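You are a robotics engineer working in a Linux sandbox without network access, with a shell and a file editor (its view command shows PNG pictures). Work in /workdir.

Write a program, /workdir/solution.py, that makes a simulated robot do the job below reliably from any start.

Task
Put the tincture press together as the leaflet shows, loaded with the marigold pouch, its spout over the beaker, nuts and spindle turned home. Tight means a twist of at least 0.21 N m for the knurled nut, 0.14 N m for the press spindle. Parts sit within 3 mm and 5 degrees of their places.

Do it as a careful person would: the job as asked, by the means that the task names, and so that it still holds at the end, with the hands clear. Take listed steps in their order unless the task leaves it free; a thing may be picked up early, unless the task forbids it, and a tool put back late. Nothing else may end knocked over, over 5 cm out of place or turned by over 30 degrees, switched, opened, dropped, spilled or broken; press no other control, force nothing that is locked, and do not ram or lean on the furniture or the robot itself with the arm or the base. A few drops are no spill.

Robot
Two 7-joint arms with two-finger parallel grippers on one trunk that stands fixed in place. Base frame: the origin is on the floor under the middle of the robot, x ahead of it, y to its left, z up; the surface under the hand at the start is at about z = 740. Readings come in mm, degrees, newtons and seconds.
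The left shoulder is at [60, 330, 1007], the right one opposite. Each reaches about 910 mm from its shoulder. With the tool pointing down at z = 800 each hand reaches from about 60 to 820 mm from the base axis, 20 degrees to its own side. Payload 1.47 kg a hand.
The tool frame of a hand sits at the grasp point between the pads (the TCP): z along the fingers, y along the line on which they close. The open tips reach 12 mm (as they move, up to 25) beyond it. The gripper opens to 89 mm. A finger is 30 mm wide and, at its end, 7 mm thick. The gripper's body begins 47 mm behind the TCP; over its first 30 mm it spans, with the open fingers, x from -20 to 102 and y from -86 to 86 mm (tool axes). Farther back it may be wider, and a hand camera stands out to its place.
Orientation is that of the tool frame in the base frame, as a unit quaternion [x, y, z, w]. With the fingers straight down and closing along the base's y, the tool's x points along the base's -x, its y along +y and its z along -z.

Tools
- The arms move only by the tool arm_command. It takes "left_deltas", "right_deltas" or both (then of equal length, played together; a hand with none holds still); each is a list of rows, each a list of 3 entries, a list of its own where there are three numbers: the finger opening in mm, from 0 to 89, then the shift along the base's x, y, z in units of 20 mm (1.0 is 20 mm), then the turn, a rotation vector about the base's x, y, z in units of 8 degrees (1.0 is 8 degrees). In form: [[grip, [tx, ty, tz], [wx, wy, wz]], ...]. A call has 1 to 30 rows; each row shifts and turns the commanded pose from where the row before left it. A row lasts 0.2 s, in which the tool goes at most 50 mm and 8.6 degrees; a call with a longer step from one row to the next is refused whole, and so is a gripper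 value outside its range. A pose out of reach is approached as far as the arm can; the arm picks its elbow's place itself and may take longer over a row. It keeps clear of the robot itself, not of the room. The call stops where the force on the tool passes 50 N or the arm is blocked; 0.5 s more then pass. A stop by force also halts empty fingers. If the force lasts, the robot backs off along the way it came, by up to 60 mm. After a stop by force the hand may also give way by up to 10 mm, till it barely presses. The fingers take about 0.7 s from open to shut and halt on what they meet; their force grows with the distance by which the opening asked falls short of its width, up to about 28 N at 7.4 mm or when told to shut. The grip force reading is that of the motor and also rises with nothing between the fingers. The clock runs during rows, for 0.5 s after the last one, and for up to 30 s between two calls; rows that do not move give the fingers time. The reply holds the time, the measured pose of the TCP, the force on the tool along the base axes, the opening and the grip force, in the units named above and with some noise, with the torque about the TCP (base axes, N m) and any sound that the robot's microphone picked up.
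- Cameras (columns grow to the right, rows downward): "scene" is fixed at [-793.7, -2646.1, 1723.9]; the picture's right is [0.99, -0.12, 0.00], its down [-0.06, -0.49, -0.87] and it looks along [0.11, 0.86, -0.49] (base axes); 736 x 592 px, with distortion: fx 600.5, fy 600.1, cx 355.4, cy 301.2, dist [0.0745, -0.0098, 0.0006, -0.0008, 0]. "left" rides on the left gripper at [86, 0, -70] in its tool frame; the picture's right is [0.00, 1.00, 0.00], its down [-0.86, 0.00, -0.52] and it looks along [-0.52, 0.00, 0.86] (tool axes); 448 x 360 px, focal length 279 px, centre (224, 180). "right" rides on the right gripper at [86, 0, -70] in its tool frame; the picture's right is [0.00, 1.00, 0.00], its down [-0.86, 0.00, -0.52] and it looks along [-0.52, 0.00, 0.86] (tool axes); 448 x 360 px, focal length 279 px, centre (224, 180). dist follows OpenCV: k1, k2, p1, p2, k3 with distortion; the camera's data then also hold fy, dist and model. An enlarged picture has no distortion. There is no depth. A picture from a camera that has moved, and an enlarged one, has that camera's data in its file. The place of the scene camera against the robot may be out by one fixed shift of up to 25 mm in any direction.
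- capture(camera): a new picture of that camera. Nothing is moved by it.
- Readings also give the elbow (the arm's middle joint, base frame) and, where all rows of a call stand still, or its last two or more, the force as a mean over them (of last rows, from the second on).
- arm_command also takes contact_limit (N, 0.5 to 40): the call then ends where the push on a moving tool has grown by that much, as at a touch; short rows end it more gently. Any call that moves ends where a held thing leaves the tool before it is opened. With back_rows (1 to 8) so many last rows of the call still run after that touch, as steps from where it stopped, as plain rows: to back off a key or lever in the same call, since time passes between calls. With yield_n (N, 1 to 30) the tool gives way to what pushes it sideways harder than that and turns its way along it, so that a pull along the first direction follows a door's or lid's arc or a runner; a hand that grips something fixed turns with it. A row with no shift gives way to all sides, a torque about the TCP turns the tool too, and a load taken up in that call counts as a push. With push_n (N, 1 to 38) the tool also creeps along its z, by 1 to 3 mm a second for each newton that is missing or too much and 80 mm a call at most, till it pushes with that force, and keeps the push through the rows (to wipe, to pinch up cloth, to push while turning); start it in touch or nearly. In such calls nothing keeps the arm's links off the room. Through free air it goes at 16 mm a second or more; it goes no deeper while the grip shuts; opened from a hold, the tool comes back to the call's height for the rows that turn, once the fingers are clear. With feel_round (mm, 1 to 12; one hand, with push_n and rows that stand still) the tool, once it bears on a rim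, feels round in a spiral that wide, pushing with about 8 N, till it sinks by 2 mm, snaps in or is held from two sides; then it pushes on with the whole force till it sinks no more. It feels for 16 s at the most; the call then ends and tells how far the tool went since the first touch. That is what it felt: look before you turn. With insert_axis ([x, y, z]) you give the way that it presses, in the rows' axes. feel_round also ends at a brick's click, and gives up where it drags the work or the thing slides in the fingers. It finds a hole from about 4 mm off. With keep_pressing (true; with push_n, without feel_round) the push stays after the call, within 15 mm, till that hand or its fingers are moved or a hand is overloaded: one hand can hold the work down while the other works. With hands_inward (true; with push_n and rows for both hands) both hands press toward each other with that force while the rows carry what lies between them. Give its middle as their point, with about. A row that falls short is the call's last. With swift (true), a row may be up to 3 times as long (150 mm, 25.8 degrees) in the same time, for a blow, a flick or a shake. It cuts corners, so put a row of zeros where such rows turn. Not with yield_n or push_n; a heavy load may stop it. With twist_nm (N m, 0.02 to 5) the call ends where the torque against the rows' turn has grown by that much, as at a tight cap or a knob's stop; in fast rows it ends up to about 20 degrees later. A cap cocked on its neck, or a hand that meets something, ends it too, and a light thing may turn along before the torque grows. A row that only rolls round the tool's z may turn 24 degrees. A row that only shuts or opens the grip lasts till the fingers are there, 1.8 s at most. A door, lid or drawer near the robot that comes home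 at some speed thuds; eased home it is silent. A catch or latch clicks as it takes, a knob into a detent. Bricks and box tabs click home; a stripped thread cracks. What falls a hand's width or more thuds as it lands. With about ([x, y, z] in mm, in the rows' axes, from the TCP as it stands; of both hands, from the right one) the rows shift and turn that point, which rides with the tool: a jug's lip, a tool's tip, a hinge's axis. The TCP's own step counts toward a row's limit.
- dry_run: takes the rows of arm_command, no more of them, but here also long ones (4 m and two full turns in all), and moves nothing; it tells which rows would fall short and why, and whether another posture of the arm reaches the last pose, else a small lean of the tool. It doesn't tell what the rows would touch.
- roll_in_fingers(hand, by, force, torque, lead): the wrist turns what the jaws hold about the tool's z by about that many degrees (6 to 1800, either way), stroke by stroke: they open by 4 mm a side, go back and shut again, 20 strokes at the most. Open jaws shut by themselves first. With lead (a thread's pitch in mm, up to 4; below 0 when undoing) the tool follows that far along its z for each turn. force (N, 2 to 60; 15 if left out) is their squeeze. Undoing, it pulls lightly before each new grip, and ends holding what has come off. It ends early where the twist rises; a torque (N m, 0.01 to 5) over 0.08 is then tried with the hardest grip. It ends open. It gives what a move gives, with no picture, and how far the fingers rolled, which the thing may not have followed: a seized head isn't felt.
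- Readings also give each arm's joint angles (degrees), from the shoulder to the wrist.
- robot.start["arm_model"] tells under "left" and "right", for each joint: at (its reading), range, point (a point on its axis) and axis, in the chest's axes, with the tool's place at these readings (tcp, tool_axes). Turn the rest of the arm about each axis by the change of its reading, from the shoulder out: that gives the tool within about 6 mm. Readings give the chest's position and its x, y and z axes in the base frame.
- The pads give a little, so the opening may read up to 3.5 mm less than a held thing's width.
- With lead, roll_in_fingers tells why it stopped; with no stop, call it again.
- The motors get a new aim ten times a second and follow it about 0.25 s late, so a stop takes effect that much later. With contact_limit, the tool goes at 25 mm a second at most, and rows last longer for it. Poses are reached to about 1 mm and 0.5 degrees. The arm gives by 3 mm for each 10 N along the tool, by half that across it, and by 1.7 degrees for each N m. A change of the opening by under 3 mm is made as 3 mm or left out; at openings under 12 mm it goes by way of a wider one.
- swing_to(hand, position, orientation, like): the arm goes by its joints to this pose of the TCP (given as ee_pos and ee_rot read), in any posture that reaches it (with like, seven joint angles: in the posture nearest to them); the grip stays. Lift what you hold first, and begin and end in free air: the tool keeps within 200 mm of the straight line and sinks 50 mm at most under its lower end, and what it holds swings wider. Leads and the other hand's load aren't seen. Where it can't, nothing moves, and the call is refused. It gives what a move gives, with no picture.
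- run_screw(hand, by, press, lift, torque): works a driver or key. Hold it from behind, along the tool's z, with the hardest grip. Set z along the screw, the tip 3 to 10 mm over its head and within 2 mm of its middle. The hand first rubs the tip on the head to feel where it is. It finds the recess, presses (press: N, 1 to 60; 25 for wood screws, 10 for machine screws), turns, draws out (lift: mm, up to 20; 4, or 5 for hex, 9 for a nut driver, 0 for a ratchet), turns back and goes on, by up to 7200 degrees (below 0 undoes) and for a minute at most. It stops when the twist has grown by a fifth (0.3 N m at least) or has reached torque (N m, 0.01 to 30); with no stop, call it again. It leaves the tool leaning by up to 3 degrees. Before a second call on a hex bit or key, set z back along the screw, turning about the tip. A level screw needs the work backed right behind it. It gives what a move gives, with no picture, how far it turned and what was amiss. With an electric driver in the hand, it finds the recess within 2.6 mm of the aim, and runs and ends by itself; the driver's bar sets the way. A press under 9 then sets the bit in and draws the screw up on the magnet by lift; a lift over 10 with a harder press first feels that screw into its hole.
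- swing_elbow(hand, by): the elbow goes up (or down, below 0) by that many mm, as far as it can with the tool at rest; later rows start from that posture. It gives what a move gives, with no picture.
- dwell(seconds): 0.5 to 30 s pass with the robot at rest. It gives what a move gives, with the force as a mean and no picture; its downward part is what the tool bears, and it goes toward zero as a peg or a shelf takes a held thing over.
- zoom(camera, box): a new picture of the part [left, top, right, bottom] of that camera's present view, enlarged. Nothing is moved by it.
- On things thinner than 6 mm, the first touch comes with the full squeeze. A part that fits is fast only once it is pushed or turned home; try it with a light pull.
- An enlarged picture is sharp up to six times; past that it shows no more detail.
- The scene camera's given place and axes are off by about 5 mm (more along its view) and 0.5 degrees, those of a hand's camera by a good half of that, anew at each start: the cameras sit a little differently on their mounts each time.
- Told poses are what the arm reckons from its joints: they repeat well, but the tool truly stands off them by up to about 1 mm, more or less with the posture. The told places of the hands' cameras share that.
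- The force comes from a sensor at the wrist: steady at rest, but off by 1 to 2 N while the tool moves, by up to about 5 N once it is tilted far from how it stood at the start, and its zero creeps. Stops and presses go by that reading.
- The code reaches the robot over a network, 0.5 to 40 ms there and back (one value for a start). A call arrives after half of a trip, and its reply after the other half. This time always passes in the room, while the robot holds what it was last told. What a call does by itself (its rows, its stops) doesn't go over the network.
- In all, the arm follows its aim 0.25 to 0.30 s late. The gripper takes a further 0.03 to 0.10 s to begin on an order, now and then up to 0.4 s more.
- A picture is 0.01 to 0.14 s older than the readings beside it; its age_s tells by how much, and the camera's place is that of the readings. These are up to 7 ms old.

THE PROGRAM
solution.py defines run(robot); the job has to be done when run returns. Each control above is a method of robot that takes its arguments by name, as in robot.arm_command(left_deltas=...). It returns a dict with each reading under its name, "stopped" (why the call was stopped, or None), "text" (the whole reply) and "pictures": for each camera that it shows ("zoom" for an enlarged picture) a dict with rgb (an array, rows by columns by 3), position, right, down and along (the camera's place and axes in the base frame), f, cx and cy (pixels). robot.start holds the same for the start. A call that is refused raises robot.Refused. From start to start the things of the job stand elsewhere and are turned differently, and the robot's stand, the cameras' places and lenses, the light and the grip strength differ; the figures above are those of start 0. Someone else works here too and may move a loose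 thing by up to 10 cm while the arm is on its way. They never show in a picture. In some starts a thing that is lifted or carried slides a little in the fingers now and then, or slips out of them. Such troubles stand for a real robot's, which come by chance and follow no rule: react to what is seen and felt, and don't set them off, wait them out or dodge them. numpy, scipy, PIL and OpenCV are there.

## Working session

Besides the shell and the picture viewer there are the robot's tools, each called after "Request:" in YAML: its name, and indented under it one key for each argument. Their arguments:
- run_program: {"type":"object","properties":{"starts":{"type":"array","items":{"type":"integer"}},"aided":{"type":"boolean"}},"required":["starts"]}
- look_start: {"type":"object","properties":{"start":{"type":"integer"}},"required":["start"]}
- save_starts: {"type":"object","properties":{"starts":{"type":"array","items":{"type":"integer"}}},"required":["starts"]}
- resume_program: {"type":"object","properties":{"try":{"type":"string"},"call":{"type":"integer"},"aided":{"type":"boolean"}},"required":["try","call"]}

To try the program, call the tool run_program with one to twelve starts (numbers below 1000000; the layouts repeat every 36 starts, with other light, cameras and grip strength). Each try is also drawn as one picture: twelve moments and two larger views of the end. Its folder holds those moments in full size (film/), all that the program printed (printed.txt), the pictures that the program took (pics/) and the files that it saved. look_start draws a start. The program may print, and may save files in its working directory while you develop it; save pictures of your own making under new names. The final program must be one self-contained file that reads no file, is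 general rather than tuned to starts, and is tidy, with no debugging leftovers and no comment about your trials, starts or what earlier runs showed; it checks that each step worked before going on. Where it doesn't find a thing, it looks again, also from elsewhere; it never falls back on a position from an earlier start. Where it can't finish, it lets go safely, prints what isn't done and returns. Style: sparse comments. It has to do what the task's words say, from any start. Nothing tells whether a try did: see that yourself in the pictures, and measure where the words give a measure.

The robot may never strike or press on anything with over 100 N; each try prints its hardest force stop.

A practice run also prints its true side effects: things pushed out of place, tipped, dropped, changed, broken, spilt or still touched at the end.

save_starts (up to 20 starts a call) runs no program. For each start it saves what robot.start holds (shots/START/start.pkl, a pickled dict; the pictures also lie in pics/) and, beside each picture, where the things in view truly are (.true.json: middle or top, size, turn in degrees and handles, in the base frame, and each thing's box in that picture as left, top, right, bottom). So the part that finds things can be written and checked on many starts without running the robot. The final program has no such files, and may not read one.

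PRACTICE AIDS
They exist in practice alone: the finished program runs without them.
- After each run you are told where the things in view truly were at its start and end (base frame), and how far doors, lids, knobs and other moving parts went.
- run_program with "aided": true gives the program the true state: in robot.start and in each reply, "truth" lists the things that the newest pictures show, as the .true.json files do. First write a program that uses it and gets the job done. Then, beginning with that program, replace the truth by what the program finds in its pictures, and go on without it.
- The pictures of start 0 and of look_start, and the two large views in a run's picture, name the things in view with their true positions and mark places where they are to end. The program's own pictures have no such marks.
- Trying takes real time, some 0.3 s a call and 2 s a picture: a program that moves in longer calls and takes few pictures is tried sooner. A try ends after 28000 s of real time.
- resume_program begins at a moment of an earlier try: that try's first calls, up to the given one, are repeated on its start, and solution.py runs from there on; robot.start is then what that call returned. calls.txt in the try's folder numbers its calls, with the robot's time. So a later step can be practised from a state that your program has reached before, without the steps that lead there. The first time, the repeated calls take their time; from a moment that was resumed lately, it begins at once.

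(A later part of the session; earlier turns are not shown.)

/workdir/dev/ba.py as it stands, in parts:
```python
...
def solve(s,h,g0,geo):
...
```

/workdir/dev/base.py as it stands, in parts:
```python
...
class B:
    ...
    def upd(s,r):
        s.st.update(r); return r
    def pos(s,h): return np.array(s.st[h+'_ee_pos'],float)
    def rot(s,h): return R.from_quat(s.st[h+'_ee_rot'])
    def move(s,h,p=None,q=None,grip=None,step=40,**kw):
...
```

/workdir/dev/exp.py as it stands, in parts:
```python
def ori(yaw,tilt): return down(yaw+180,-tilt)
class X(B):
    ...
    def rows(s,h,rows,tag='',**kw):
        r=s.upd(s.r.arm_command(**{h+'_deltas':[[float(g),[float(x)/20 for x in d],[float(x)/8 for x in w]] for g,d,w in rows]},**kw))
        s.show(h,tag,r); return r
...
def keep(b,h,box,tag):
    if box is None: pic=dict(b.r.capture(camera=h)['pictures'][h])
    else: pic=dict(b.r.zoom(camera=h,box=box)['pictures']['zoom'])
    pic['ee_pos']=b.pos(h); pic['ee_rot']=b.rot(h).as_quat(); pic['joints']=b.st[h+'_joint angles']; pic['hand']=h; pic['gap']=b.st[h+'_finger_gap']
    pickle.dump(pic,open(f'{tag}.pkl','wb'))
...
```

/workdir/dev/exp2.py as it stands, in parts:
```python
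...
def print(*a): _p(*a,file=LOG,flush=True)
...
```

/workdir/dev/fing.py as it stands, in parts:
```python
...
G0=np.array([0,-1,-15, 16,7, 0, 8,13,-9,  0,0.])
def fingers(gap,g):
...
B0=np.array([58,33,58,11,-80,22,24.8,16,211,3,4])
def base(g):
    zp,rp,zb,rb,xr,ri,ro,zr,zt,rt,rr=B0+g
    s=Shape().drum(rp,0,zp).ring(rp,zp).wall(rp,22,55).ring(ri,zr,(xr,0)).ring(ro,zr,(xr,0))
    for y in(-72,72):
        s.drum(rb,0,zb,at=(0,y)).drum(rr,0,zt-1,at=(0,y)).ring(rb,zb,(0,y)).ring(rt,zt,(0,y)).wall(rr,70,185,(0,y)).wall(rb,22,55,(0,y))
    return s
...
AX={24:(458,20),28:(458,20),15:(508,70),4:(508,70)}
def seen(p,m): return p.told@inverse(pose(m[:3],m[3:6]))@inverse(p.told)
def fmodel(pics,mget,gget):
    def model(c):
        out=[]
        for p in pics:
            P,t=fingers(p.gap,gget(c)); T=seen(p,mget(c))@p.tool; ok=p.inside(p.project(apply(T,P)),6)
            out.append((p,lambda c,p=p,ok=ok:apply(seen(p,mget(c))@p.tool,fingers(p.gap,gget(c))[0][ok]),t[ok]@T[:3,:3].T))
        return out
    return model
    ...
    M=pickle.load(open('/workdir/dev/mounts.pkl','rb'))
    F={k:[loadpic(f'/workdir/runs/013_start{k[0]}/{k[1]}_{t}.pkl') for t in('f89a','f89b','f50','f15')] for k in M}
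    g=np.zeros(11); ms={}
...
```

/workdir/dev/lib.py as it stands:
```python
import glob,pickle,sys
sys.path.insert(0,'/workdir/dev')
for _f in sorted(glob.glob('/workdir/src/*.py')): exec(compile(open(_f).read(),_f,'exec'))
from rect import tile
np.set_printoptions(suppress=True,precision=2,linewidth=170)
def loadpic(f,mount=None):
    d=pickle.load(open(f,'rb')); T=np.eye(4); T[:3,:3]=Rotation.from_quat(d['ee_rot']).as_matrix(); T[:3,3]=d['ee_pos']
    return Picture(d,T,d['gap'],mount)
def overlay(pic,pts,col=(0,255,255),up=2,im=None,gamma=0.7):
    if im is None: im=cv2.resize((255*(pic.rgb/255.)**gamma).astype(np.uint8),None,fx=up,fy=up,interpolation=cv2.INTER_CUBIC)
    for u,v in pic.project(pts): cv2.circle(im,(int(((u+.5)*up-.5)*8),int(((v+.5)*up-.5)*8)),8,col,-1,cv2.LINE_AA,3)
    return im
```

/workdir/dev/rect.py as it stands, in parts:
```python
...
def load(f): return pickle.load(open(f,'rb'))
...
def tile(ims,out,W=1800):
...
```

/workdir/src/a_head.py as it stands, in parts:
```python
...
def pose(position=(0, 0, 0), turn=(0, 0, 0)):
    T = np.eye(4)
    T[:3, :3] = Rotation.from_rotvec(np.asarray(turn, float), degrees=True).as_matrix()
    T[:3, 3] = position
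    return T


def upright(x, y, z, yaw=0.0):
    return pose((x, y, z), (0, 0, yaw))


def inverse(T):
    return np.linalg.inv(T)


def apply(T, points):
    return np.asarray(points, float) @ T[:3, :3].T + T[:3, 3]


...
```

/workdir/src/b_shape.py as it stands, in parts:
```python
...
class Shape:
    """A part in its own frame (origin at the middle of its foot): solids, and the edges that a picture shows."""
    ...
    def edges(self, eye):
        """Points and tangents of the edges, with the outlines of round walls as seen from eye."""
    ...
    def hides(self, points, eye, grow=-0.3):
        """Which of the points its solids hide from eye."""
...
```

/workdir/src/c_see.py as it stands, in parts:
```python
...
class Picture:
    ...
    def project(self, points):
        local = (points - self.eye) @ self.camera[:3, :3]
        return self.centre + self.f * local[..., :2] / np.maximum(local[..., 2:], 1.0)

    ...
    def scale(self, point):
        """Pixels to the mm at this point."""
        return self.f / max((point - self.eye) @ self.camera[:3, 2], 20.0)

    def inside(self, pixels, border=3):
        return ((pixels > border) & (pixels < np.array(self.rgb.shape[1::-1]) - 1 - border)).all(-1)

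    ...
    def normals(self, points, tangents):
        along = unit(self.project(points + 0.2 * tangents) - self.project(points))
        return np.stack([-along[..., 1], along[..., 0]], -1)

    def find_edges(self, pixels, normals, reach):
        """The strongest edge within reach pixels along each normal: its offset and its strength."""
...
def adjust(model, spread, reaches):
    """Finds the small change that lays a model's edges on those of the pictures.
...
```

View /tmp/m.png

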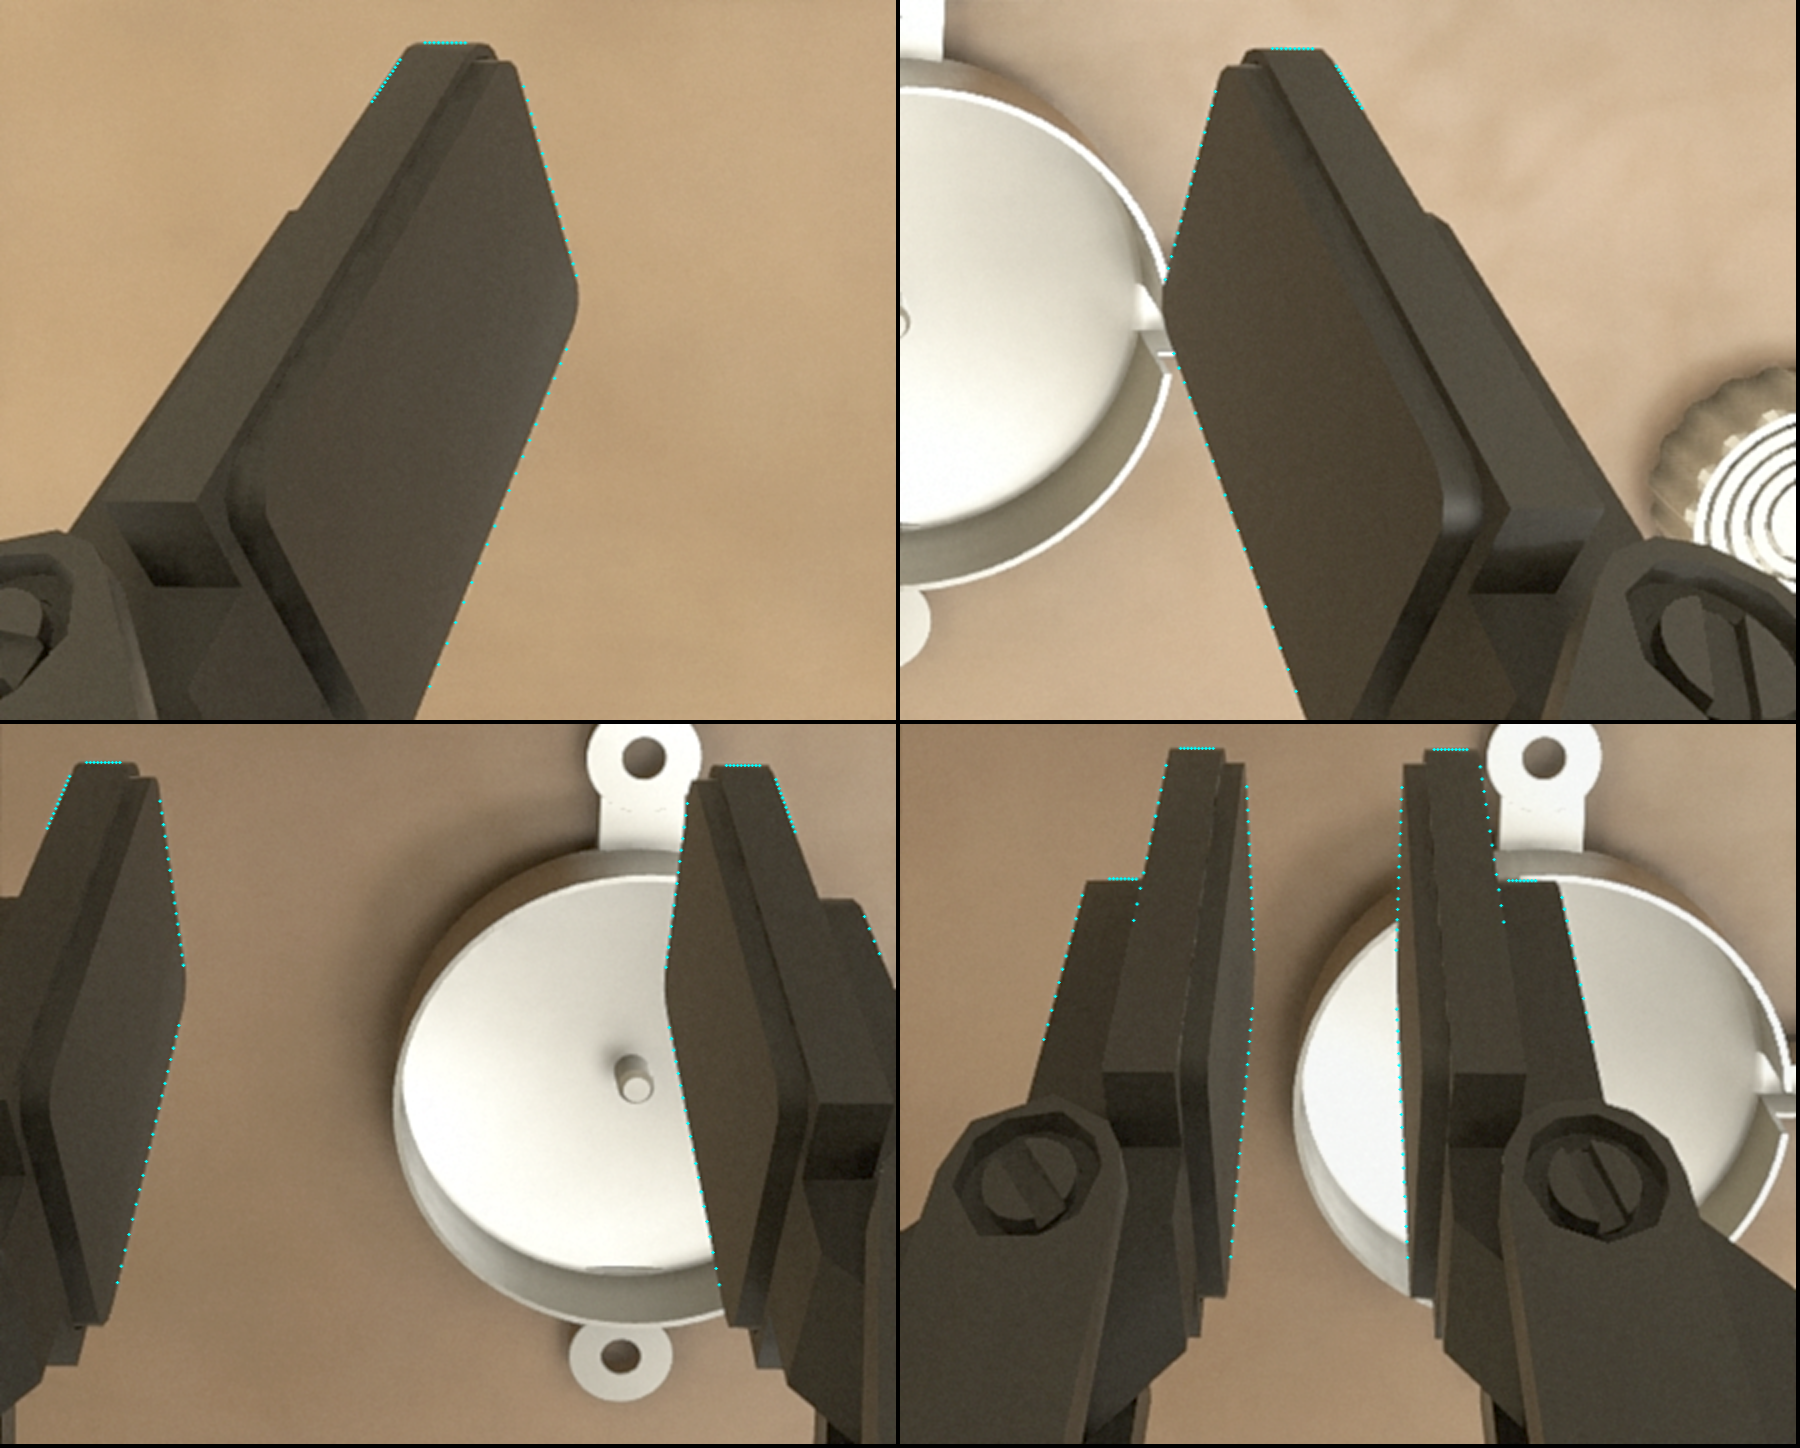

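```bash
cd /workdir/dev; python3 - <<'E'
from fing import *
g,ms=pickle.load(open('fing.pkl','rb'))
F=[loadpic(f'/workdir/runs/013_start28/left_{t}.pkl') for t in('f89a','f89b','f50','f15')]
tile([overlay(p,pl(np.zeros(6)),up=1) for p,pl,t in fmodel(F,lambda c:c,lambda c:g)(np.zeros(6))],'/tmp/m.png',1810)
for m0 in ([0,0,-12,0,0,0],[0,0,12,0,0,0],[-6,0,0,0,0,0],[6,0,0,0,0,0],[0,6,0,0,0,0],[0,-6,0,0,0,0]):
    c,ag=adjust(fmodel(F,lambda c:c+m0,lambda c:g),[3,3,6,.4,.4,.4],[4,3,2,1.2,.8,.5,.4]); print(c+m0,ag)
E
```

```text
[  0.49  -2.16 -14.34   0.1    0.18  -0.02] 0.15270935960591134
[ 0.7   0.88 13.61 -0.02  0.13  0.03] 0.1891891891891892
[-5.16  0.74  4.82  0.   -0.03  0.04] 0.17894736842105263
[5.18 0.41 4.34 0.26 0.22 0.07] 0.9788359788359788
[ 0.36  6.58 -3.56 -0.04  0.03 -0.05] 0.1503267973856209
[ 0.89 -6.26  3.95  0.04  0.29 -0.25] 0.24598930481283424
```

View /tmp/m.png

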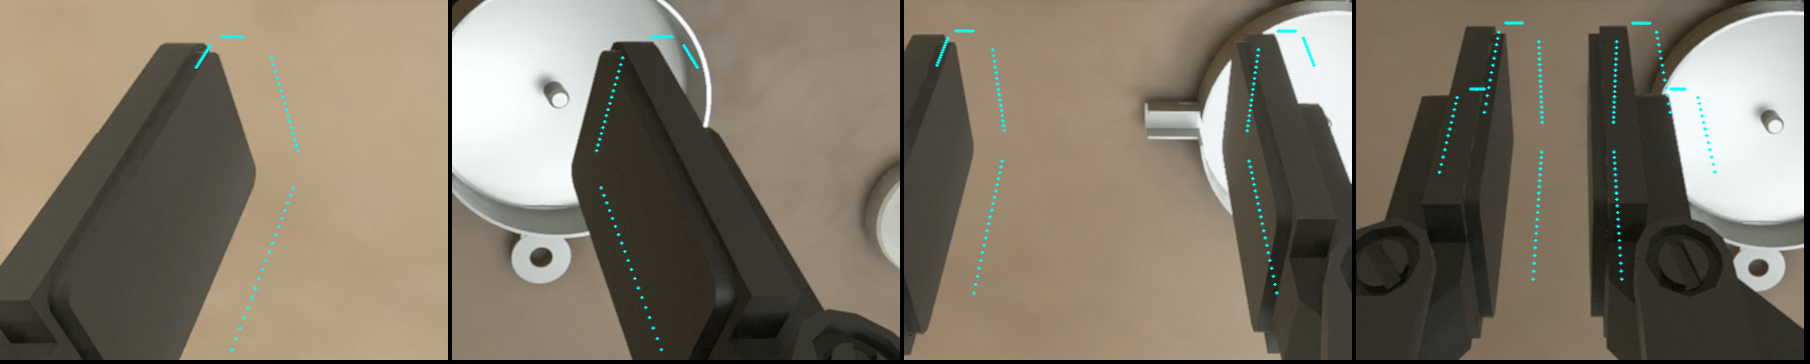

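```bash
cd /workdir/dev; cat > joint.py <<'E'
from fing import *
Shape.ring=ring
g,ms=pickle.load(open('fing.pkl','rb')); ms[28,'left']=np.array([5.18,.41,4.34,.26,.22,.07])
from scipy.optimize import least_squares
from scipy.sparse import lil_matrix
K=list(ms)
F={k:[loadpic(f'/workdir/runs/013_start{k[0]}/{k[1]}_{t}.pkl') for t in('f89a','f89b','f50','f15')] for k in K}
V={k:[loadpic(f) for f in sorted(glob.glob(f'/workdir/runs/013_start{k[0]}/{k[1]}_v*.pkl'))] for k in K}
# params: finger 11, base 11, per camera 6 mount + 3 arm offset, per view 6, per finger picture gap
n=22; I={}
for k in K:
    I[k]=n; n+=9
    for p in V[k]: I[id(p)]=n; n+=6
    for p in F[k]: I[id(p)]=n; n+=1
sp=np.zeros(n); x=np.zeros(n); x[:11]=g; sp[:11]=[.3,1,.3]+[3]*8; sp[11:22]=2
for k in K:
    x[I[k]:I[k]+6]=ms[k]; sp[I[k]:I[k]+9]=[3,3,6,.3,.3,.3,.5,.5,.5]
    for p in V[k]: sp[I[id(p)]:I[id(p)]+6]=[.3,.3,.3,.03,.03,.03]
    for p in F[k]: sp[I[id(p)]]=.15
def pts(k,p,x,eye=None):
    i=I[k]; j=I[id(p)]
    if eye is None:
        P,t=fingers(p.gap+x[j],x[:11]); T=seen(p,x[i:i+6])@p.tool
    else:
        P,t=base(x[11:22]).edges(eye); T=seen(p,x[i:i+6])@p.tool@pose(x[j:j+3],x[j+3:j+6])@inverse(p.tool)@upright(*(np.r_[AX[k[0]],740]+x[i+6:i+9]))
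    return apply(T,P),t@T[:3,:3].T
for reach in (3,2,1.5,1,.8,.6,.6):
    H=np.diag(sp**-2.); b=-x/sp**2; rms=[]
    for k in K:
        for p in F[k]+V[k]:
            isv=p in V[k]; eye=p.eye-np.r_[AX[k[0]],740] if isv else None
            P,t=pts(k,p,x,eye); px=p.project(P); ok=p.inside(px,6)
            if isv: s=base(x[11:22]); ok&=~s.hides(s.edges(eye)[0],eye)
            nr=p.normals(P,t)[ok]; sc=p.scale(P.mean(0)); w=max(reach*sc*(1 if isv else .5),2)
            off,st=p.find_edges(px[ok],nr,w)
            idx=list(range(11,22) if isv else range(9))+list(range(I[k],I[k]+9))+list(range(I[id(p)],I[id(p)]+(6 if isv else 1)))
            J=[]
            for q in idx:
                y=x.copy(); y[q]+=.01; J.append(((p.project(pts(k,p,y,eye)[0])-px)[ok]*nr).sum(1)/.01)
            J=np.array(J).T; W=st**2/(st**2+.0144)/(1+(off/(.4*w))**2)**2/(1.0**2)
            H[np.ix_(idx,idx)]+=J.T@(J*W[:,None]); b[idx]+=J.T@(W*off); rms.append(np.median(abs(off)))
    x+=np.linalg.solve(H,b); print(reach,np.mean(rms))
sd=np.sqrt(np.diag(np.linalg.inv(H)))
print(G0+x[:11],sd[:11]); print(B0+x[11:22],sd[11:22])
for k in K:
    v=np.array([x[I[id(p)]:I[id(p)]+6] for p in V[k]]); print(k,x[I[k]:I[k]+9],'view sd',v.std(0),[round(x[I[id(p)]],2) for p in F[k]])
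    c,ag=adjust(fmodel(F[k],lambda c:c+x[I[k]:I[k]+6],lambda c:x[:11]),[3,3,6,.4,.4,.4],[1,.5,.4]); print('     finger only',c,round(ag,2))
pickle.dump((x[:11],{k:x[I[k]:I[k]+6] for k in K}),open('joint.pkl','wb'))
E
time python3 joint.py
```

```text
3 0.8206678512991722
2 0.47076572750029294
1.5 0.3692995024988267
1 0.3201342656093142
0.8 0.2821828511802136
0.6 0.2565270437629356
0.6 0.24800351899420825
[  0.12  -1.4  -14.51  16.13   7.04  -2.66   7.83  14.07 -11.47   0.     0.  ] [0.03 0.17 0.1  0.08 0.04 0.18 0.2  0.07 0.26 3.   3.  ]
[ 58.27  33.03  58.19  10.9  -80.34  22.74  23.5   15.38 211.75   3.     3.84] [0.23 0.02 0.23 0.01 0.03 0.03 0.02 0.24 0.23 0.01 0.01]
(24, 'left') [ 2.63  2.03 -1.19  0.05  0.   -0.27 -0.04  0.46 -0.03] view sd [0.17 0.2  0.13 0.02 0.01 0.01] [np.float64(0.27), np.float64(-0.12), np.float64(-0.09), np.float64(0.04)]
     finger only [-0.43  0.47 -0.17  0.24  0.19 -0.11] 0.99
(24, 'right') [-2.06  0.66  1.52  0.06 -0.46 -0.21 -0.31  0.73 -0.05] view sd [0.18 0.16 0.14 0.02 0.01 0.01] [np.float64(0.03), np.float64(-0.05), np.float64(-0.18), np.float64(-0.02)]
     finger only [-0.23  0.2  -0.14  0.11  0.1  -0.07] 1.0
(28, 'left') [ 4.94 -0.31  3.84 -0.06  0.35  0.1   0.2  -0.13  0.48] view sd [0.17 0.08 0.13 0.01 0.01 0.01] [np.float64(0.09), np.float64(0.13), np.float64(-0.18), np.float64(0.08)]
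     finger only [ 0.11  0.45 -0.02  0.24 -0.07 -0.03] 0.99
(28, 'right') [-0.8  -1.44  4.42  0.3   0.11  0.22 -0.54 -1.19 -1.49] view sd [0.29 0.17 0.17 0.03 0.03 0.01] [np.float64(0.03), np.float64(0.04), np.float64(-0.27), np.float64(0.05)]
     finger only [-0.04  0.1  -0.    0.06  0.01 -0.01] 1.0
(15, 'left') [  1.8    1.36 -10.22   0.21  -0.19  -0.05   0.38  -0.28   0.53] view sd [0.09 0.05 0.09 0.01 0.01 0.01] [np.float64(0.17), np.float64(0.11), np.float64(-0.05), np.float64(0.15)]
     finger only [-0.15  0.61  0.    0.3   0.06 -0.01] 1.0
(15, 'right') [ 0.74 -0.53  3.2   0.27  0.15 -0.1   0.76 -0.38  0.42] view sd [0.18 0.19 0.13 0.01 0.01 0.01] [np.float64(-0.12), np.float64(0.23), np.float64(-0.25), np.float64(0.07)]
     finger only [ 0.45  0.55 -0.13  0.29 -0.23  0.05] 0.97
(4, 'left') [-0.14  0.62 -4.68 -0.11 -0.31  0.09  0.49  0.56  0.56] view sd [0.15 0.12 0.18 0.02 0.02 0.01] [np.float64(0.42), np.float64(-0.17), np.float64(-0.25), np.float64(0.05)]
     finger only [-0.3  -0.05 -0.2  -0.02  0.14 -0.01] 0.86
(4, 'right') [-0.72 -1.67  4.61 -0.49  0.11  0.04 -0.05 -0.26 -0.37] view sd [0.12 0.09 0.19 0.01 0.01 0.01] [np.float64(-0.14), np.float64(-0.18), np.float64(-0.4), np.float64(-0.0)]
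     finger only [-0.08  0.12 -0.36  0.09  0.04  0.  ] 1.0
real	0m9.956s
user	0m9.547s
sys	0m0.374s
```

```bash
cd /workdir
df -h /workdir | tail -1; du -sh runs; python3 - <<'E'
import pickle,numpy as np
for s in range(0,36,3):
    d=pickle.load(open(f'shots/{s}/start.pkl','rb')); print(s,d['left_ee_pos'],d['right_ee_pos'],d['left_ee_rot'],d['chest position'],d['right_joint angles'])
print(d['arm_model']['left'])
E
cat dev/base.py dev/kin.py dev/exp.py dev/exp2.py > solution.py; cat >> solution.py <<'E'
import time,cv2
def mosaic(b,h,tag):
    tiles=[[b.r.zoom(camera=h,box=[i*448/3,j*120,(i+1)*448/3,(j+1)*120])['pictures']['zoom'] for i in range(3)] for j in range(3)]
    pic=dict(tiles[0][0]); print([(t['f'],t['cx'],t['cy'],t['rgb'].shape) for r in tiles for t in r])
    pic['tiles']=[[dict(t,rgb=cv2.imencode('.png',t['rgb'])[1]) for t in r] for r in tiles]; pic['rgb']=None
    pic['ee_pos']=b.pos(h); pic['ee_rot']=b.rot(h).as_quat(); pic['joints']=b.st[h+'_joint angles']; pic['hand']=h; pic['gap']=b.st[h+'_finger_gap']
    pickle.dump(pic,open(f'{tag}.pkl','wb'))
def run(robot):
    t0=time.time(); print(t0)
    b=X(robot)
    for h,sg in (('left',1),('right',-1)):
        b.move(h,[*b.pos(h)[:2],1130]); q=ori(0,31)
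        b.upd(robot.swing_to(hand=h,position=[392,290*sg,1130],orientation=list(q.as_quat()),like=[8,-30,0,110,0,50,0])); print(b.st[h+'_joint angles'],b.st['clock'])
    for h,sg in (('left',1),('right',-1)):
        mosaic(b,h,h+'_s0')
        b.move(h,[662,290*sg,1130],q); b.rows(h,[(89,Z,Z)]); mosaic(b,h,h+'_s1'); print(b.st[h+'_joint angles'],b.st['clock'])
        b.move(h,[480,330*sg,1130],ori(0,31))
        for g in (89,45,15):
            b.rows(h,[(g,Z,Z)])
            if g==89:
                keep(b,h,[0,206,192,360],f'{h}_f{g}a'); keep(b,h,[256,206,448,360],f'{h}_f{g}b')
            else: keep(b,h,[114,183,334,360],f'{h}_f{g}')
        b.rows(h,[(89,Z,Z)])
    print(time.time()-t0)
E
```

```text
/dev/vda        252G  1.8G   80G   3% /
277M	runs
0 [387.8, 54.8, 1062.9] [425.9, -321.7, 1015.0] [0.0, 1.0, 0.0, 0.0] [-0.1, -0.0, 1007.1] [-58.5, -35.3, 47.6, 129.1, 26.0, 77.7, 157.4]
3 [390.0, 35.5, 1065.9] [386.0, -255.2, 1068.3] [0.0, 1.0, 0.0, 0.0] [-0.1, 0.2, 1007.0] [73.4, -42.6, -41.4, 125.2, -26.6, 89.3, -139.4]
6 [383.3, 79.8, 1059.4] [347.8, -305.4, 1100.9] [0.0, 1.0, 0.0, 0.0] [-0.2, 0.1, 1007.0] [57.0, -46.3, -31.4, 125.5, -22.2, 95.8, -148.1]
9 [436.0, 155.1, 1002.7] [410.2, -215.4, 1034.8] [-0.001, 1.0, 0.0, 0.0] [0.1, 0.1, 1007.2] [79.0, -35.3, -47.2, 125.8, -25.5, 80.8, -137.9]
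12 [439.7, 143.9, 1008.8] [420.4, -192.9, 1027.7] [0.0, 1.0, 0.0, 0.0] [-0.1, 0.0, 1007.0] [80.7, -29.9, -48.7, 124.2, -22.6, 77.6, -138.9]
15 [374.5, 112.9, 1081.8] [419.4, -196.2, 1068.4] [-0.001, 1.0, -0.001, 0.0] [0.1, -0.1, 1007.1] [81.1, -30.4, -46.8, 118.1, -21.8, 84.2, -139.1]
18 [448.0, 115.8, 1051.9] [405.2, -223.6, 1044.1] [-0.001, 1.0, 0.0, 0.0] [-0.0, 0.1, 1007.1] [77.7, -36.7, -45.7, 125.4, -25.6, 82.9, -138.3]
21 [380.7, 90.9, 1059.4] [417.8, -200.0, 1084.2] [0.0, 1.0, 0.0, 0.0] [0.1, -0.2, 1006.9] [80.6, -30.6, -45.7, 115.8, -21.4, 86.8, -139.5]
24 [386.7, 61.1, 1051.8] [407.9, -320.4, 1039.2] [-0.002, 1.0, 0.0, -0.001] [-0.2, -0.0, 1006.9] [62.2, -40.3, -44.8, 128.0, -27.3, 83.8, -151.9]
27 [382.8, 81.6, 1099.0] [467.9, -418.7, 1062.1] [-0.001, 1.0, 0.001, -0.001] [0.2, -0.2, 1006.9] [-64.2, -17.9, 44.6, 113.7, 12.7, 79.5, 156.5]
30 [460.5, 199.3, 1047.3] [422.4, -189.8, 1070.0] [-0.002, 1.0, -0.001, 0.0] [0.1, -0.0, 1007.0] [81.9, -29.0, -47.3, 117.0, -21.1, 84.0, -139.3]
33 [359.1, 156.3, 1095.0] [444.7, -128.2, 1025.4] [0.0, 1.0, 0.0, 0.0] [-0.1, -0.0, 1007.1] [44.6, -8.8, -15.8, 116.5, -2.5, 72.0, -150.2]
{'at': [38.95, -25.55, -6.7, 120.29, -2.9, 85.1, -146.84], 'range': [[-175.0, 175.0], [-116.0, 118.0], [-175.0, 175.0], [-3.0, 181.0], [-175.0, 175.0], [-95.0, 178.0], [-175.0, 175.0]], 'point': [[60.0, 330.0, 0.0], [60.0, 330.0, 0.0], [-38.3, 409.5, 264.3], [2.1, 384.6, 286.8], [295.5, 197.7, 334.8], [295.5, 197.7, 334.8], [359.2, 156.1, 237.8]], 'axis': [[0.0, 0.0, -1.0], [0.6286, 0.7777, 0.0], [0.3355, -0.2712, -0.9022], [0.5425, 0.8385, -0.0503], [-0.8342, 0.5448, 0.0852], [0.5468, 0.8372, 0.0], [-0.0002, 0.0001, 1.0]], 'slides': [False, False, False, False, False, False, False], 'tcp': [359.2, 156.1, 88.0], 'tool_axes': [[-1.0, -0.0002, -0.0002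], [-0.0002, 1.0, -0.0001], [0.0002, -0.0001, -1.0]]}
```

Request:
run_program:
  starts: [0,1,2,3,4,5]
  aided: true

```text
start 0: the program ran to its end; ended at 29 s after 62 calls; force stops 0; side effects: none; picture: runs/021_start0/film.png
truly, at the start (base frame, mm): small beaker middle [364.0, -181.0, 759.0], turned 38.0 degrees; juice pan middle [467.0, 150.0, 750.0], turned 100.0 degrees; drain plate middle [678.0, -17.0, 746.0], turned -45.0 degrees; press basket middle [716.0, 262.0, 771.0], turned 30.0 degrees; marigold pouch middle [698.0, 383.0, 761.0], turned 99.0 degrees; pressing plate middle [621.0, 145.0, 752.0], turned -169.0 degrees; spacer tube middle [588.0, -255.0, 804.0], turned -90.0 degrees; spacer tube middle [588.0, -310.0, 804.0], turned -90.0 degrees; crossbar middle [448.0, -281.0, 752.0], turned -161.0 degrees; handwheel middle [456.0, -390.0, 750.0], turned 27.0 degrees; knurled nut middle [368.0, -119.0, 748.0], turned 78.0 degrees; knurled nut middle [713.0, -344.0, 748.0], turned -61.0 degrees; press spindle middle [588.0, -380.0, 802.0], turned -90.0 degrees; press base middle [526.0, -80.0, 846.0], turned -90.0 degrees
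truly, at the end (base frame, mm): small beaker middle [364.0, -181.0, 759.0], turned 38.0 degrees; juice pan middle [467.0, 150.0, 750.0], turned 100.0 degrees; drain plate middle [678.0, -17.0, 746.0], turned -45.0 degrees; press basket middle [716.0, 262.0, 771.0], turned 30.0 degrees; marigold pouch middle [698.0, 383.0, 761.0], turned 99.0 degrees; pressing plate middle [621.0, 145.0, 752.0], turned -169.0 degrees; spacer tube middle [588.0, -255.0, 804.0], turned -90.0 degrees; spacer tube middle [588.0, -310.0, 804.0], turned -90.0 degrees; crossbar middle [448.0, -281.0, 752.0], turned -161.0 degrees; handwheel middle [456.0, -390.0, 750.0], turned 27.0 degrees; knurled nut middle [368.0, -119.0, 748.0], turned 78.0 degrees; knurled nut middle [713.0, -344.0, 748.0], turned -61.0 degrees; press spindle middle [588.0, -380.0, 802.0], turned -90.0 degrees

start 1: the program ran to its end; ended at 31 s after 62 calls; force stops 0; side effects: none; picture: runs/021_start1/film.png
truly, at the start (base frame, mm): small beaker middle [348.0, -122.0, 759.0], turned -150.0 degrees; juice pan middle [431.0, 224.0, 750.0], turned 171.0 degrees; drain plate middle [575.0, 252.0, 746.0], turned 139.0 degrees; press basket middle [714.0, 319.0, 771.0], turned 5.0 degrees; marigold pouch middle [531.0, 372.0, 761.0], turned -127.0 degrees; pressing plate middle [625.0, 135.0, 752.0], turned 141.0 degrees; spacer tube middle [588.0, -205.0, 804.0], turned -90.0 degrees; spacer tube middle [588.0, -260.0, 804.0], turned -90.0 degrees; crossbar middle [652.0, -461.0, 752.0], turned 96.0 degrees; handwheel middle [469.0, -267.0, 750.0], turned 157.0 degrees; knurled nut middle [633.0, -272.0, 748.0], turned 154.0 degrees; knurled nut middle [404.0, -20.0, 748.0],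 turned -82.0 degrees; press spindle middle [588.0, -330.0, 802.0], turned -90.0 degrees; press base middle [526.0, -30.0, 846.0], turned -90.0 degrees
truly, at the end (base frame, mm): small beaker middle [348.0, -122.0, 759.0], turned -150.0 degrees; juice pan middle [431.0, 224.0, 750.0], turned 171.0 degrees; drain plate middle [575.0, 252.0, 746.0], turned 139.0 degrees; press basket middle [714.0, 319.0, 771.0], turned 5.0 degrees; marigold pouch middle [531.0, 372.0, 761.0], turned -127.0 degrees; pressing plate middle [625.0, 135.0, 752.0], turned 141.0 degrees; spacer tube middle [588.0, -205.0, 804.0], turned -90.0 degrees; spacer tube middle [588.0, -260.0, 804.0], turned -90.0 degrees; crossbar middle [652.0, -461.0, 752.0], turned 96.0 degrees; handwheel middle [469.0, -267.0, 750.0], turned 157.0 degrees; knurled nut middle [633.0, -272.0, 748.0], turned 154.0 degrees; knurled nut middle [404.0, -20.0, 748.0], turned -82.0 degrees; press spindle middle [588.0, -330.0, 802.0], turned -90.0 degrees

start 2: the program ran to its end; ended at 32 s after 62 calls; force stops 0; side effects: none; picture: runs/021_start2/film.png
truly, at the start (base frame, mm): small beaker middle [502.0, -93.0, 759.0], turned 104.0 degrees; juice pan middle [574.0, 269.0, 750.0], turned -14.0 degrees; drain plate middle [843.0, -86.0, 746.0], turned -37.0 degrees; press basket middle [522.0, 42.0, 771.0], turned -83.0 degrees; marigold pouch middle [769.0, 346.0, 761.0], turned -152.0 degrees; pressing plate middle [779.0, 201.0, 752.0], turned -157.0 degrees; spacer tube middle [738.0, -205.0, 804.0], turned -90.0 degrees; spacer tube middle [738.0, -260.0, 804.0], turned -90.0 degrees; crossbar middle [836.0, -251.0, 752.0], turned 108.0 degrees; handwheel middle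 [631.0, -268.0, 750.0], turned 105.0 degrees; knurled nut middle [760.0, -401.0, 748.0], turned 165.0 degrees; knurled nut middle [473.0, -231.0, 748.0], turned -130.0 degrees; press spindle middle [738.0, -330.0, 802.0], turned -90.0 degrees
truly, at the end (base frame, mm): small beaker middle [502.0, -93.0, 759.0], turned 104.0 degrees; juice pan middle [574.0, 269.0, 750.0], turned -14.0 degrees; drain plate middle [843.0, -86.0, 746.0], turned -37.0 degrees; press basket middle [522.0, 42.0, 771.0], turned -83.0 degrees; marigold pouch middle [769.0, 346.0, 761.0], turned -152.0 degrees; pressing plate middle [779.0, 201.0, 752.0], turned -157.0 degrees; spacer tube middle [738.0, -205.0, 804.0], turned -90.0 degrees; spacer tube middle [738.0, -260.0, 804.0], turned -90.0 degrees; crossbar middle [836.0, -251.0, 752.0], turned 108.0 degrees; handwheel middle [631.0, -268.0, 750.0], turned 105.0 degrees; knurled nut middle [760.0, -401.0, 748.0], turned 165.0 degrees; knurled nut middle [473.0, -231.0, 748.0], turned -130.0 degrees; press spindle middle [738.0, -330.0, 802.0], turned -90.0 degrees

start 3: the program ran to its end; ended at 34 s after 62 calls; force stops 0; side effects: none; picture: runs/021_start3/film.png
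truly, at the start (base frame, mm): small beaker middle [606.0, -188.0, 759.0], turned -94.0 degrees; juice pan middle [584.0, 227.0, 750.0], turned 91.0 degrees; drain plate middle [713.0, 330.0, 746.0], turned -107.0 degrees; press basket middle [729.0, 165.0, 771.0], turned 117.0 degrees; marigold pouch middle [798.0, 357.0, 761.0], turned -138.0 degrees; pressing plate middle [453.0, 45.0, 752.0], turned -172.0 degrees; spacer tube middle [688.0, -205.0, 804.0], turned -90.0 degrees; spacer tube middle [688.0, -260.0, 804.0], turned -90.0 degrees; crossbar middle [779.0, -230.0, 752.0], turned 56.0 degrees; handwheel middle [829.0, -400.0, 750.0], turned 80.0 degrees; knurled nut middle [549.0, -210.0, 748.0], turned 12.0 degrees; knurled nut middle [429.0, -226.0, 748.0], turned -115.0 degrees; press spindle middle [688.0, -330.0, 802.0], turned -90.0 degrees; press base middle [626.0, -30.0, 846.0], turned -90.0 degrees
truly, at the end (base frame, mm): small beaker middle [606.0, -188.0, 759.0], turned -94.0 degrees; juice pan middle [584.0, 227.0, 750.0], turned 91.0 degrees; drain plate middle [713.0, 330.0, 746.0], turned -107.0 degrees; press basket middle [729.0, 165.0, 771.0], turned 117.0 degrees; marigold pouch middle [798.0, 357.0, 761.0], turned -138.0 degrees; pressing plate middle [453.0, 45.0, 752.0], turned -172.0 degrees; spacer tube middle [688.0, -205.0, 804.0], turned -90.0 degrees; spacer tube middle [688.0, -260.0, 804.0], turned -90.0 degrees; crossbar middle [779.0, -230.0, 752.0], turned 56.0 degrees; handwheel middle [829.0, -400.0, 750.0], turned 80.0 degrees; knurled nut middle [549.0, -210.0, 748.0], turned 12.0 degrees; knurled nut middle [429.0, -226.0, 748.0], turned -115.0 degrees; press spindle middle [688.0, -330.0, 802.0], turned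 -90.0 degrees

start 4: the program ran to its end; ended at 31 s after 62 calls; force stops 0; side effects: none; picture: runs/021_start4/film.png
truly, at the start (base frame, mm): small beaker middle [607.0, 14.0, 759.0], turned 12.0 degrees; juice pan middle [372.0, 417.0, 750.0], turned -114.0 degrees; drain plate middle [649.0, 544.0, 746.0], turned -3.0 degrees; press basket middle [381.0, 225.0, 771.0], turned 169.0 degrees; marigold pouch middle [537.0, 264.0, 761.0], turned 75.0 degrees; pressing plate middle [326.0, -75.0, 752.0], turned -142.0 degrees; spacer tube middle [538.0, -105.0, 804.0], turned -90.0 degrees; spacer tube middle [538.0, -160.0, 804.0], turned -90.0 degrees; crossbar middle [374.0, -218.0, 752.0], turned 105.0 degrees; handwheel middle [640.0, -113.0, 750.0], turned 101.0 degrees; knurled nut middle [305.0, 92.0, 748.0], turned -68.0 degrees; knurled nut middle [558.0, -62.0, 748.0], turned -94.0 degrees; press spindle middle [538.0, -230.0, 802.0], turned -90.0 degrees; press base middle [476.0, 70.0, 846.0], turned -90.0 degrees
truly, at the end (base frame, mm): small beaker middle [607.0, 14.0, 759.0], turned 12.0 degrees; juice pan middle [372.0, 417.0, 750.0], turned -114.0 degrees; drain plate middle [649.0, 544.0, 746.0], turned -3.0 degrees; press basket middle [381.0, 225.0, 771.0], turned 169.0 degrees; marigold pouch middle [537.0, 264.0, 761.0], turned 75.0 degrees; pressing plate middle [326.0, -75.0, 752.0], turned -142.0 degrees; spacer tube middle [538.0, -105.0, 804.0], turned -90.0 degrees; spacer tube middle [538.0, -160.0, 804.0], turned -90.0 degrees; crossbar middle [374.0, -218.0, 752.0], turned 105.0 degrees; handwheel middle [640.0, -113.0, 750.0], turned 101.0 degrees; knurled nut middle [305.0, 92.0, 748.0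], turned -68.0 degrees; knurled nut middle [558.0, -62.0, 748.0], turned -94.0 degrees; press spindle middle [538.0, -230.0, 802.0], turned -90.0 degrees; leaflet middle [767.0, 169.0, 873.0], turned -96.0 degrees

start 5: the program ran to its end; ended at 33 s after 62 calls; force stops 0; side effects: none; picture: runs/021_start5/film.png
truly, at the start (base frame, mm): small beaker middle [541.0, -113.0, 759.0], turned -135.0 degrees; juice pan middle [487.0, 325.0, 750.0], turned -174.0 degrees; drain plate middle [731.0, 176.0, 746.0], turned 134.0 degrees; press basket middle [524.0, 512.0, 771.0], turned 74.0 degrees; marigold pouch middle [631.0, 310.0, 761.0], turned -96.0 degrees; pressing plate middle [412.0, 116.0, 752.0], turned -75.0 degrees; spacer tube middle [638.0, -105.0, 804.0], turned -90.0 degrees; spacer tube middle [638.0, -160.0, 804.0], turned -90.0 degrees; crossbar middle [558.0, -356.0, 752.0], turned -2.0 degrees; handwheel middle [515.0, -255.0, 750.0], turned 123.0 degrees; knurled nut middle [682.0, -99.0, 748.0], turned -53.0 degrees; knurled nut middle [443.0, -90.0, 748.0], turned 10.0 degrees; press spindle middle [638.0, -230.0, 802.0], turned -90.0 degrees; press base middle [576.0, 70.0, 846.0], turned -90.0 degrees
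truly, at the end (base frame, mm): small beaker middle [541.0, -113.0, 759.0], turned -135.0 degrees; juice pan middle [487.0, 325.0, 750.0], turned -174.0 degrees; drain plate middle [731.0, 176.0, 746.0], turned 134.0 degrees; press basket middle [524.0, 512.0, 771.0], turned 74.0 degrees; marigold pouch middle [631.0, 310.0, 761.0], turned -96.0 degrees; pressing plate middle [412.0, 116.0, 752.0], turned -75.0 degrees; spacer tube middle [638.0, -105.0, 804.0], turned -90.0 degrees; spacer tube middle [638.0, -160.0, 804.0], turned -90.0 degrees; crossbar middle [558.0, -356.0, 752.0], turned -2.0 degrees; handwheel middle [515.0, -255.0, 750.0], turned 123.0 degrees; knurled nut middle [682.0, -99.0, 748.0], turned -53.0 degrees; knurled nut middle [443.0, -90.0, 748.0], turned 10.0 degrees; press spindle middle [638.0, -230.0, 802.0], turned -90.0 degrees
```

```bash
cd /workdir; for d in runs/021*; do head -1 $d/log.txt; tail -1 $d/log.txt; done; cat runs/021_start0/log.txt | cut -c1-400; du -sh runs/021_start0
```

```text
1798817831.4339232
25.19509482383728
1798817831.5371425
26.80415153503418
1798817831.404606
27.72379422187805
1798817831.2685685
28.07532787322998
1798817841.3081973
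26.778950452804565
1798817842.07638
27.270390272140503
1798817831.4339232
[32.1, -54.1, -13.1, 141.7, -24.1, 63.7, 26.9] 5.0
[32.0, -54.1, -13.0, 141.7, -23.9, 63.6, 26.6] 9.4
[(837.2, 672.0, 540.0, (360, 448, 3)), (836.8, 224.0, 539.8, (360, 448, 3)), (837.2, -224.0, 540.0, (360, 448, 3)), (837.2, 672.0, 180.0, (360, 448, 3)), (836.8, 224.0, 180.0, (360, 448, 3)), (837.2, -224.0, 180.0, (360, 448, 3)), (837.2, 672.0, -180.0, (360, 448, 3)), (836.8, 224.0, -179.8, (360, 448, 3)), (837.2, -224.0, -180.0, (360, 448, 3))]
 12.3 [662.3, 289.4, 1129.9] [0.35, -31.43, 0.02] F [-0.2, 0.0, 0.1] T [-0.02, -0.02, -0.02] g 88.8 0.1 []
[(837.2, 672.0, 540.0, (360, 448, 3)), (836.8, 224.0, 539.8, (360, 448, 3)), (837.2, -224.0, 540.0, (360, 448, 3)), (837.2, 672.0, 180.0, (360, 448, 3)), (836.8, 224.0, 180.0, (360, 448, 3)), (837.2, -224.0, 180.0, (360, 448, 3)), (837.2, 672.0, -180.0, (360, 448, 3)), (836.8, 224.0, -179.8, (360, 448, 3)), (837.2, -224.0, -180.0, (360, 448, 3))]
[37.5, 1.6, -33.4, 101.0, -2.1, 46.3, 5.7] 12.3
 15.0 [479.5, 330.2, 1129.6] [-0.26, -30.85, 0.07] F [0.0, 0.4, 0.0] T [-0.06, 0.0, -0.04] g 88.8 0.0 []
 16.6 [479.6, 330.2, 1129.7] [-0.26, -30.85, 0.07] F [-0.1, 0.4, 0.1] T [-0.07, -0.02, -0.05] g 44.9 0.0 []
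 17.7 [479.6, 330.2, 1129.7] [-0.26, -30.85, 0.07] F [-0.1, 0.4, 0.1] T [-0.07, -0.02, -0.05] g 14.9 0.1 []
 19.1 [479.6, 330.2, 1129.7] [-0.26, -30.85, 0.07] F [0.0, 0.4, 0.0] T [-0.07, 0.0, -0.05] g 88.8 0.1 []
[(837.2, 672.0, 540.0, (360, 448, 3)), (836.8, 224.0, 539.8, (360, 448, 3)), (837.2, -224.0, 540.0, (360, 448, 3)), (837.2, 672.0, 180.0, (360, 448, 3)), (836.8, 224.0, 180.0, (360, 448, 3)), (837.2, -224.0, 180.0, (360, 448, 3)), (837.2, 672.0, -180.0, (360, 448, 3)), (836.8, 224.0, -179.8, (360, 448, 3)), (837.2, -224.0, -180.0, (360, 448, 3))]
 22.2 [662.3, -289.7, 1130.3] [0.04, -31.32, -0.13] F [-0.2, -0.4, 0.3] T [0.04, 0.03, 0.04] g 88.8 0.1 []
[(837.2, 672.0, 540.0, (360, 448, 3)), (836.8, 224.0, 539.8, (360, 448, 3)), (837.2, -224.0, 540.0, (360, 448, 3)), (837.2, 672.0, 180.0, (360, 448, 3)), (836.8, 224.0, 180.0, (360, 448, 3)), (837.2, -224.0, 180.0, (360, 448, 3)), (837.2, 672.0, -180.0, (360, 448, 3)), (836.8, 224.0, -179.8, (360, 448, 3)), (837.2, -224.0, -180.0, (360, 448, 3))]
[39.1, 1.7, -35.1, 100.8, -1.7, 46.6, 5.0] 22.2
 24.8 [479.8, -330.3, 1129.3] [-0.16, -30.96, 0.16] F [-0.5, 0.1, 0.2] T [-0.02, -0.03, 0.0] g 88.8 0.0 []
 26.0 [479.8, -330.2, 1129.3] [-0.16, -30.96, 0.16] F [-0.4, 0.1, 0.2] T [-0.02, -0.01, 0.0] g 45.1 0.1 []
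 27.1 [479.8, -330.2, 1129.3] [-0.16, -30.96, 0.16] F [-0.3, 0.0, 0.3] T [0.0, 0.0, 0.01] g 15.1 0.0 []
 28.5 [479.8, -330.2, 1129.3] [-0.16, -30.96, 0.16] F [-0.5, 0.1, 0.2] T [-0.01, -0.02, 0.0] g 88.8 0.1 []
25.19509482383728
23M	runs/021_start0
```

```bash
cd /workdir
cat >> dev/lib.py <<'E'
def loadmosaic(f,mount=None):
    d=pickle.load(open(f,'rb')); T=np.eye(4); T[:3,:3]=Rotation.from_quat(d['ee_rot']).as_matrix(); T[:3,3]=d['ee_pos']
    d['rgb']=np.vstack([np.hstack([cv2.imdecode(t['rgb'],1) for t in r]) for r in d['tiles']])
    return Picture(d,T,d['gap'],mount)
E
python3 - <<'E'
import sys; sys.path.insert(0,'dev')
from lib import *
ims=[np.rot90(loadmosaic(f'runs/021_start2/{h}_s{k}.pkl').rgb,0) for k in (1,0) for h in HANDS]
ims=[cv2.resize(i,None,fx=.72,fy=.72,interpolation=cv2.INTER_AREA) for i in ims]
tile(ims,'/tmp/m.png',1950)
E
```

```text
(no output)
```

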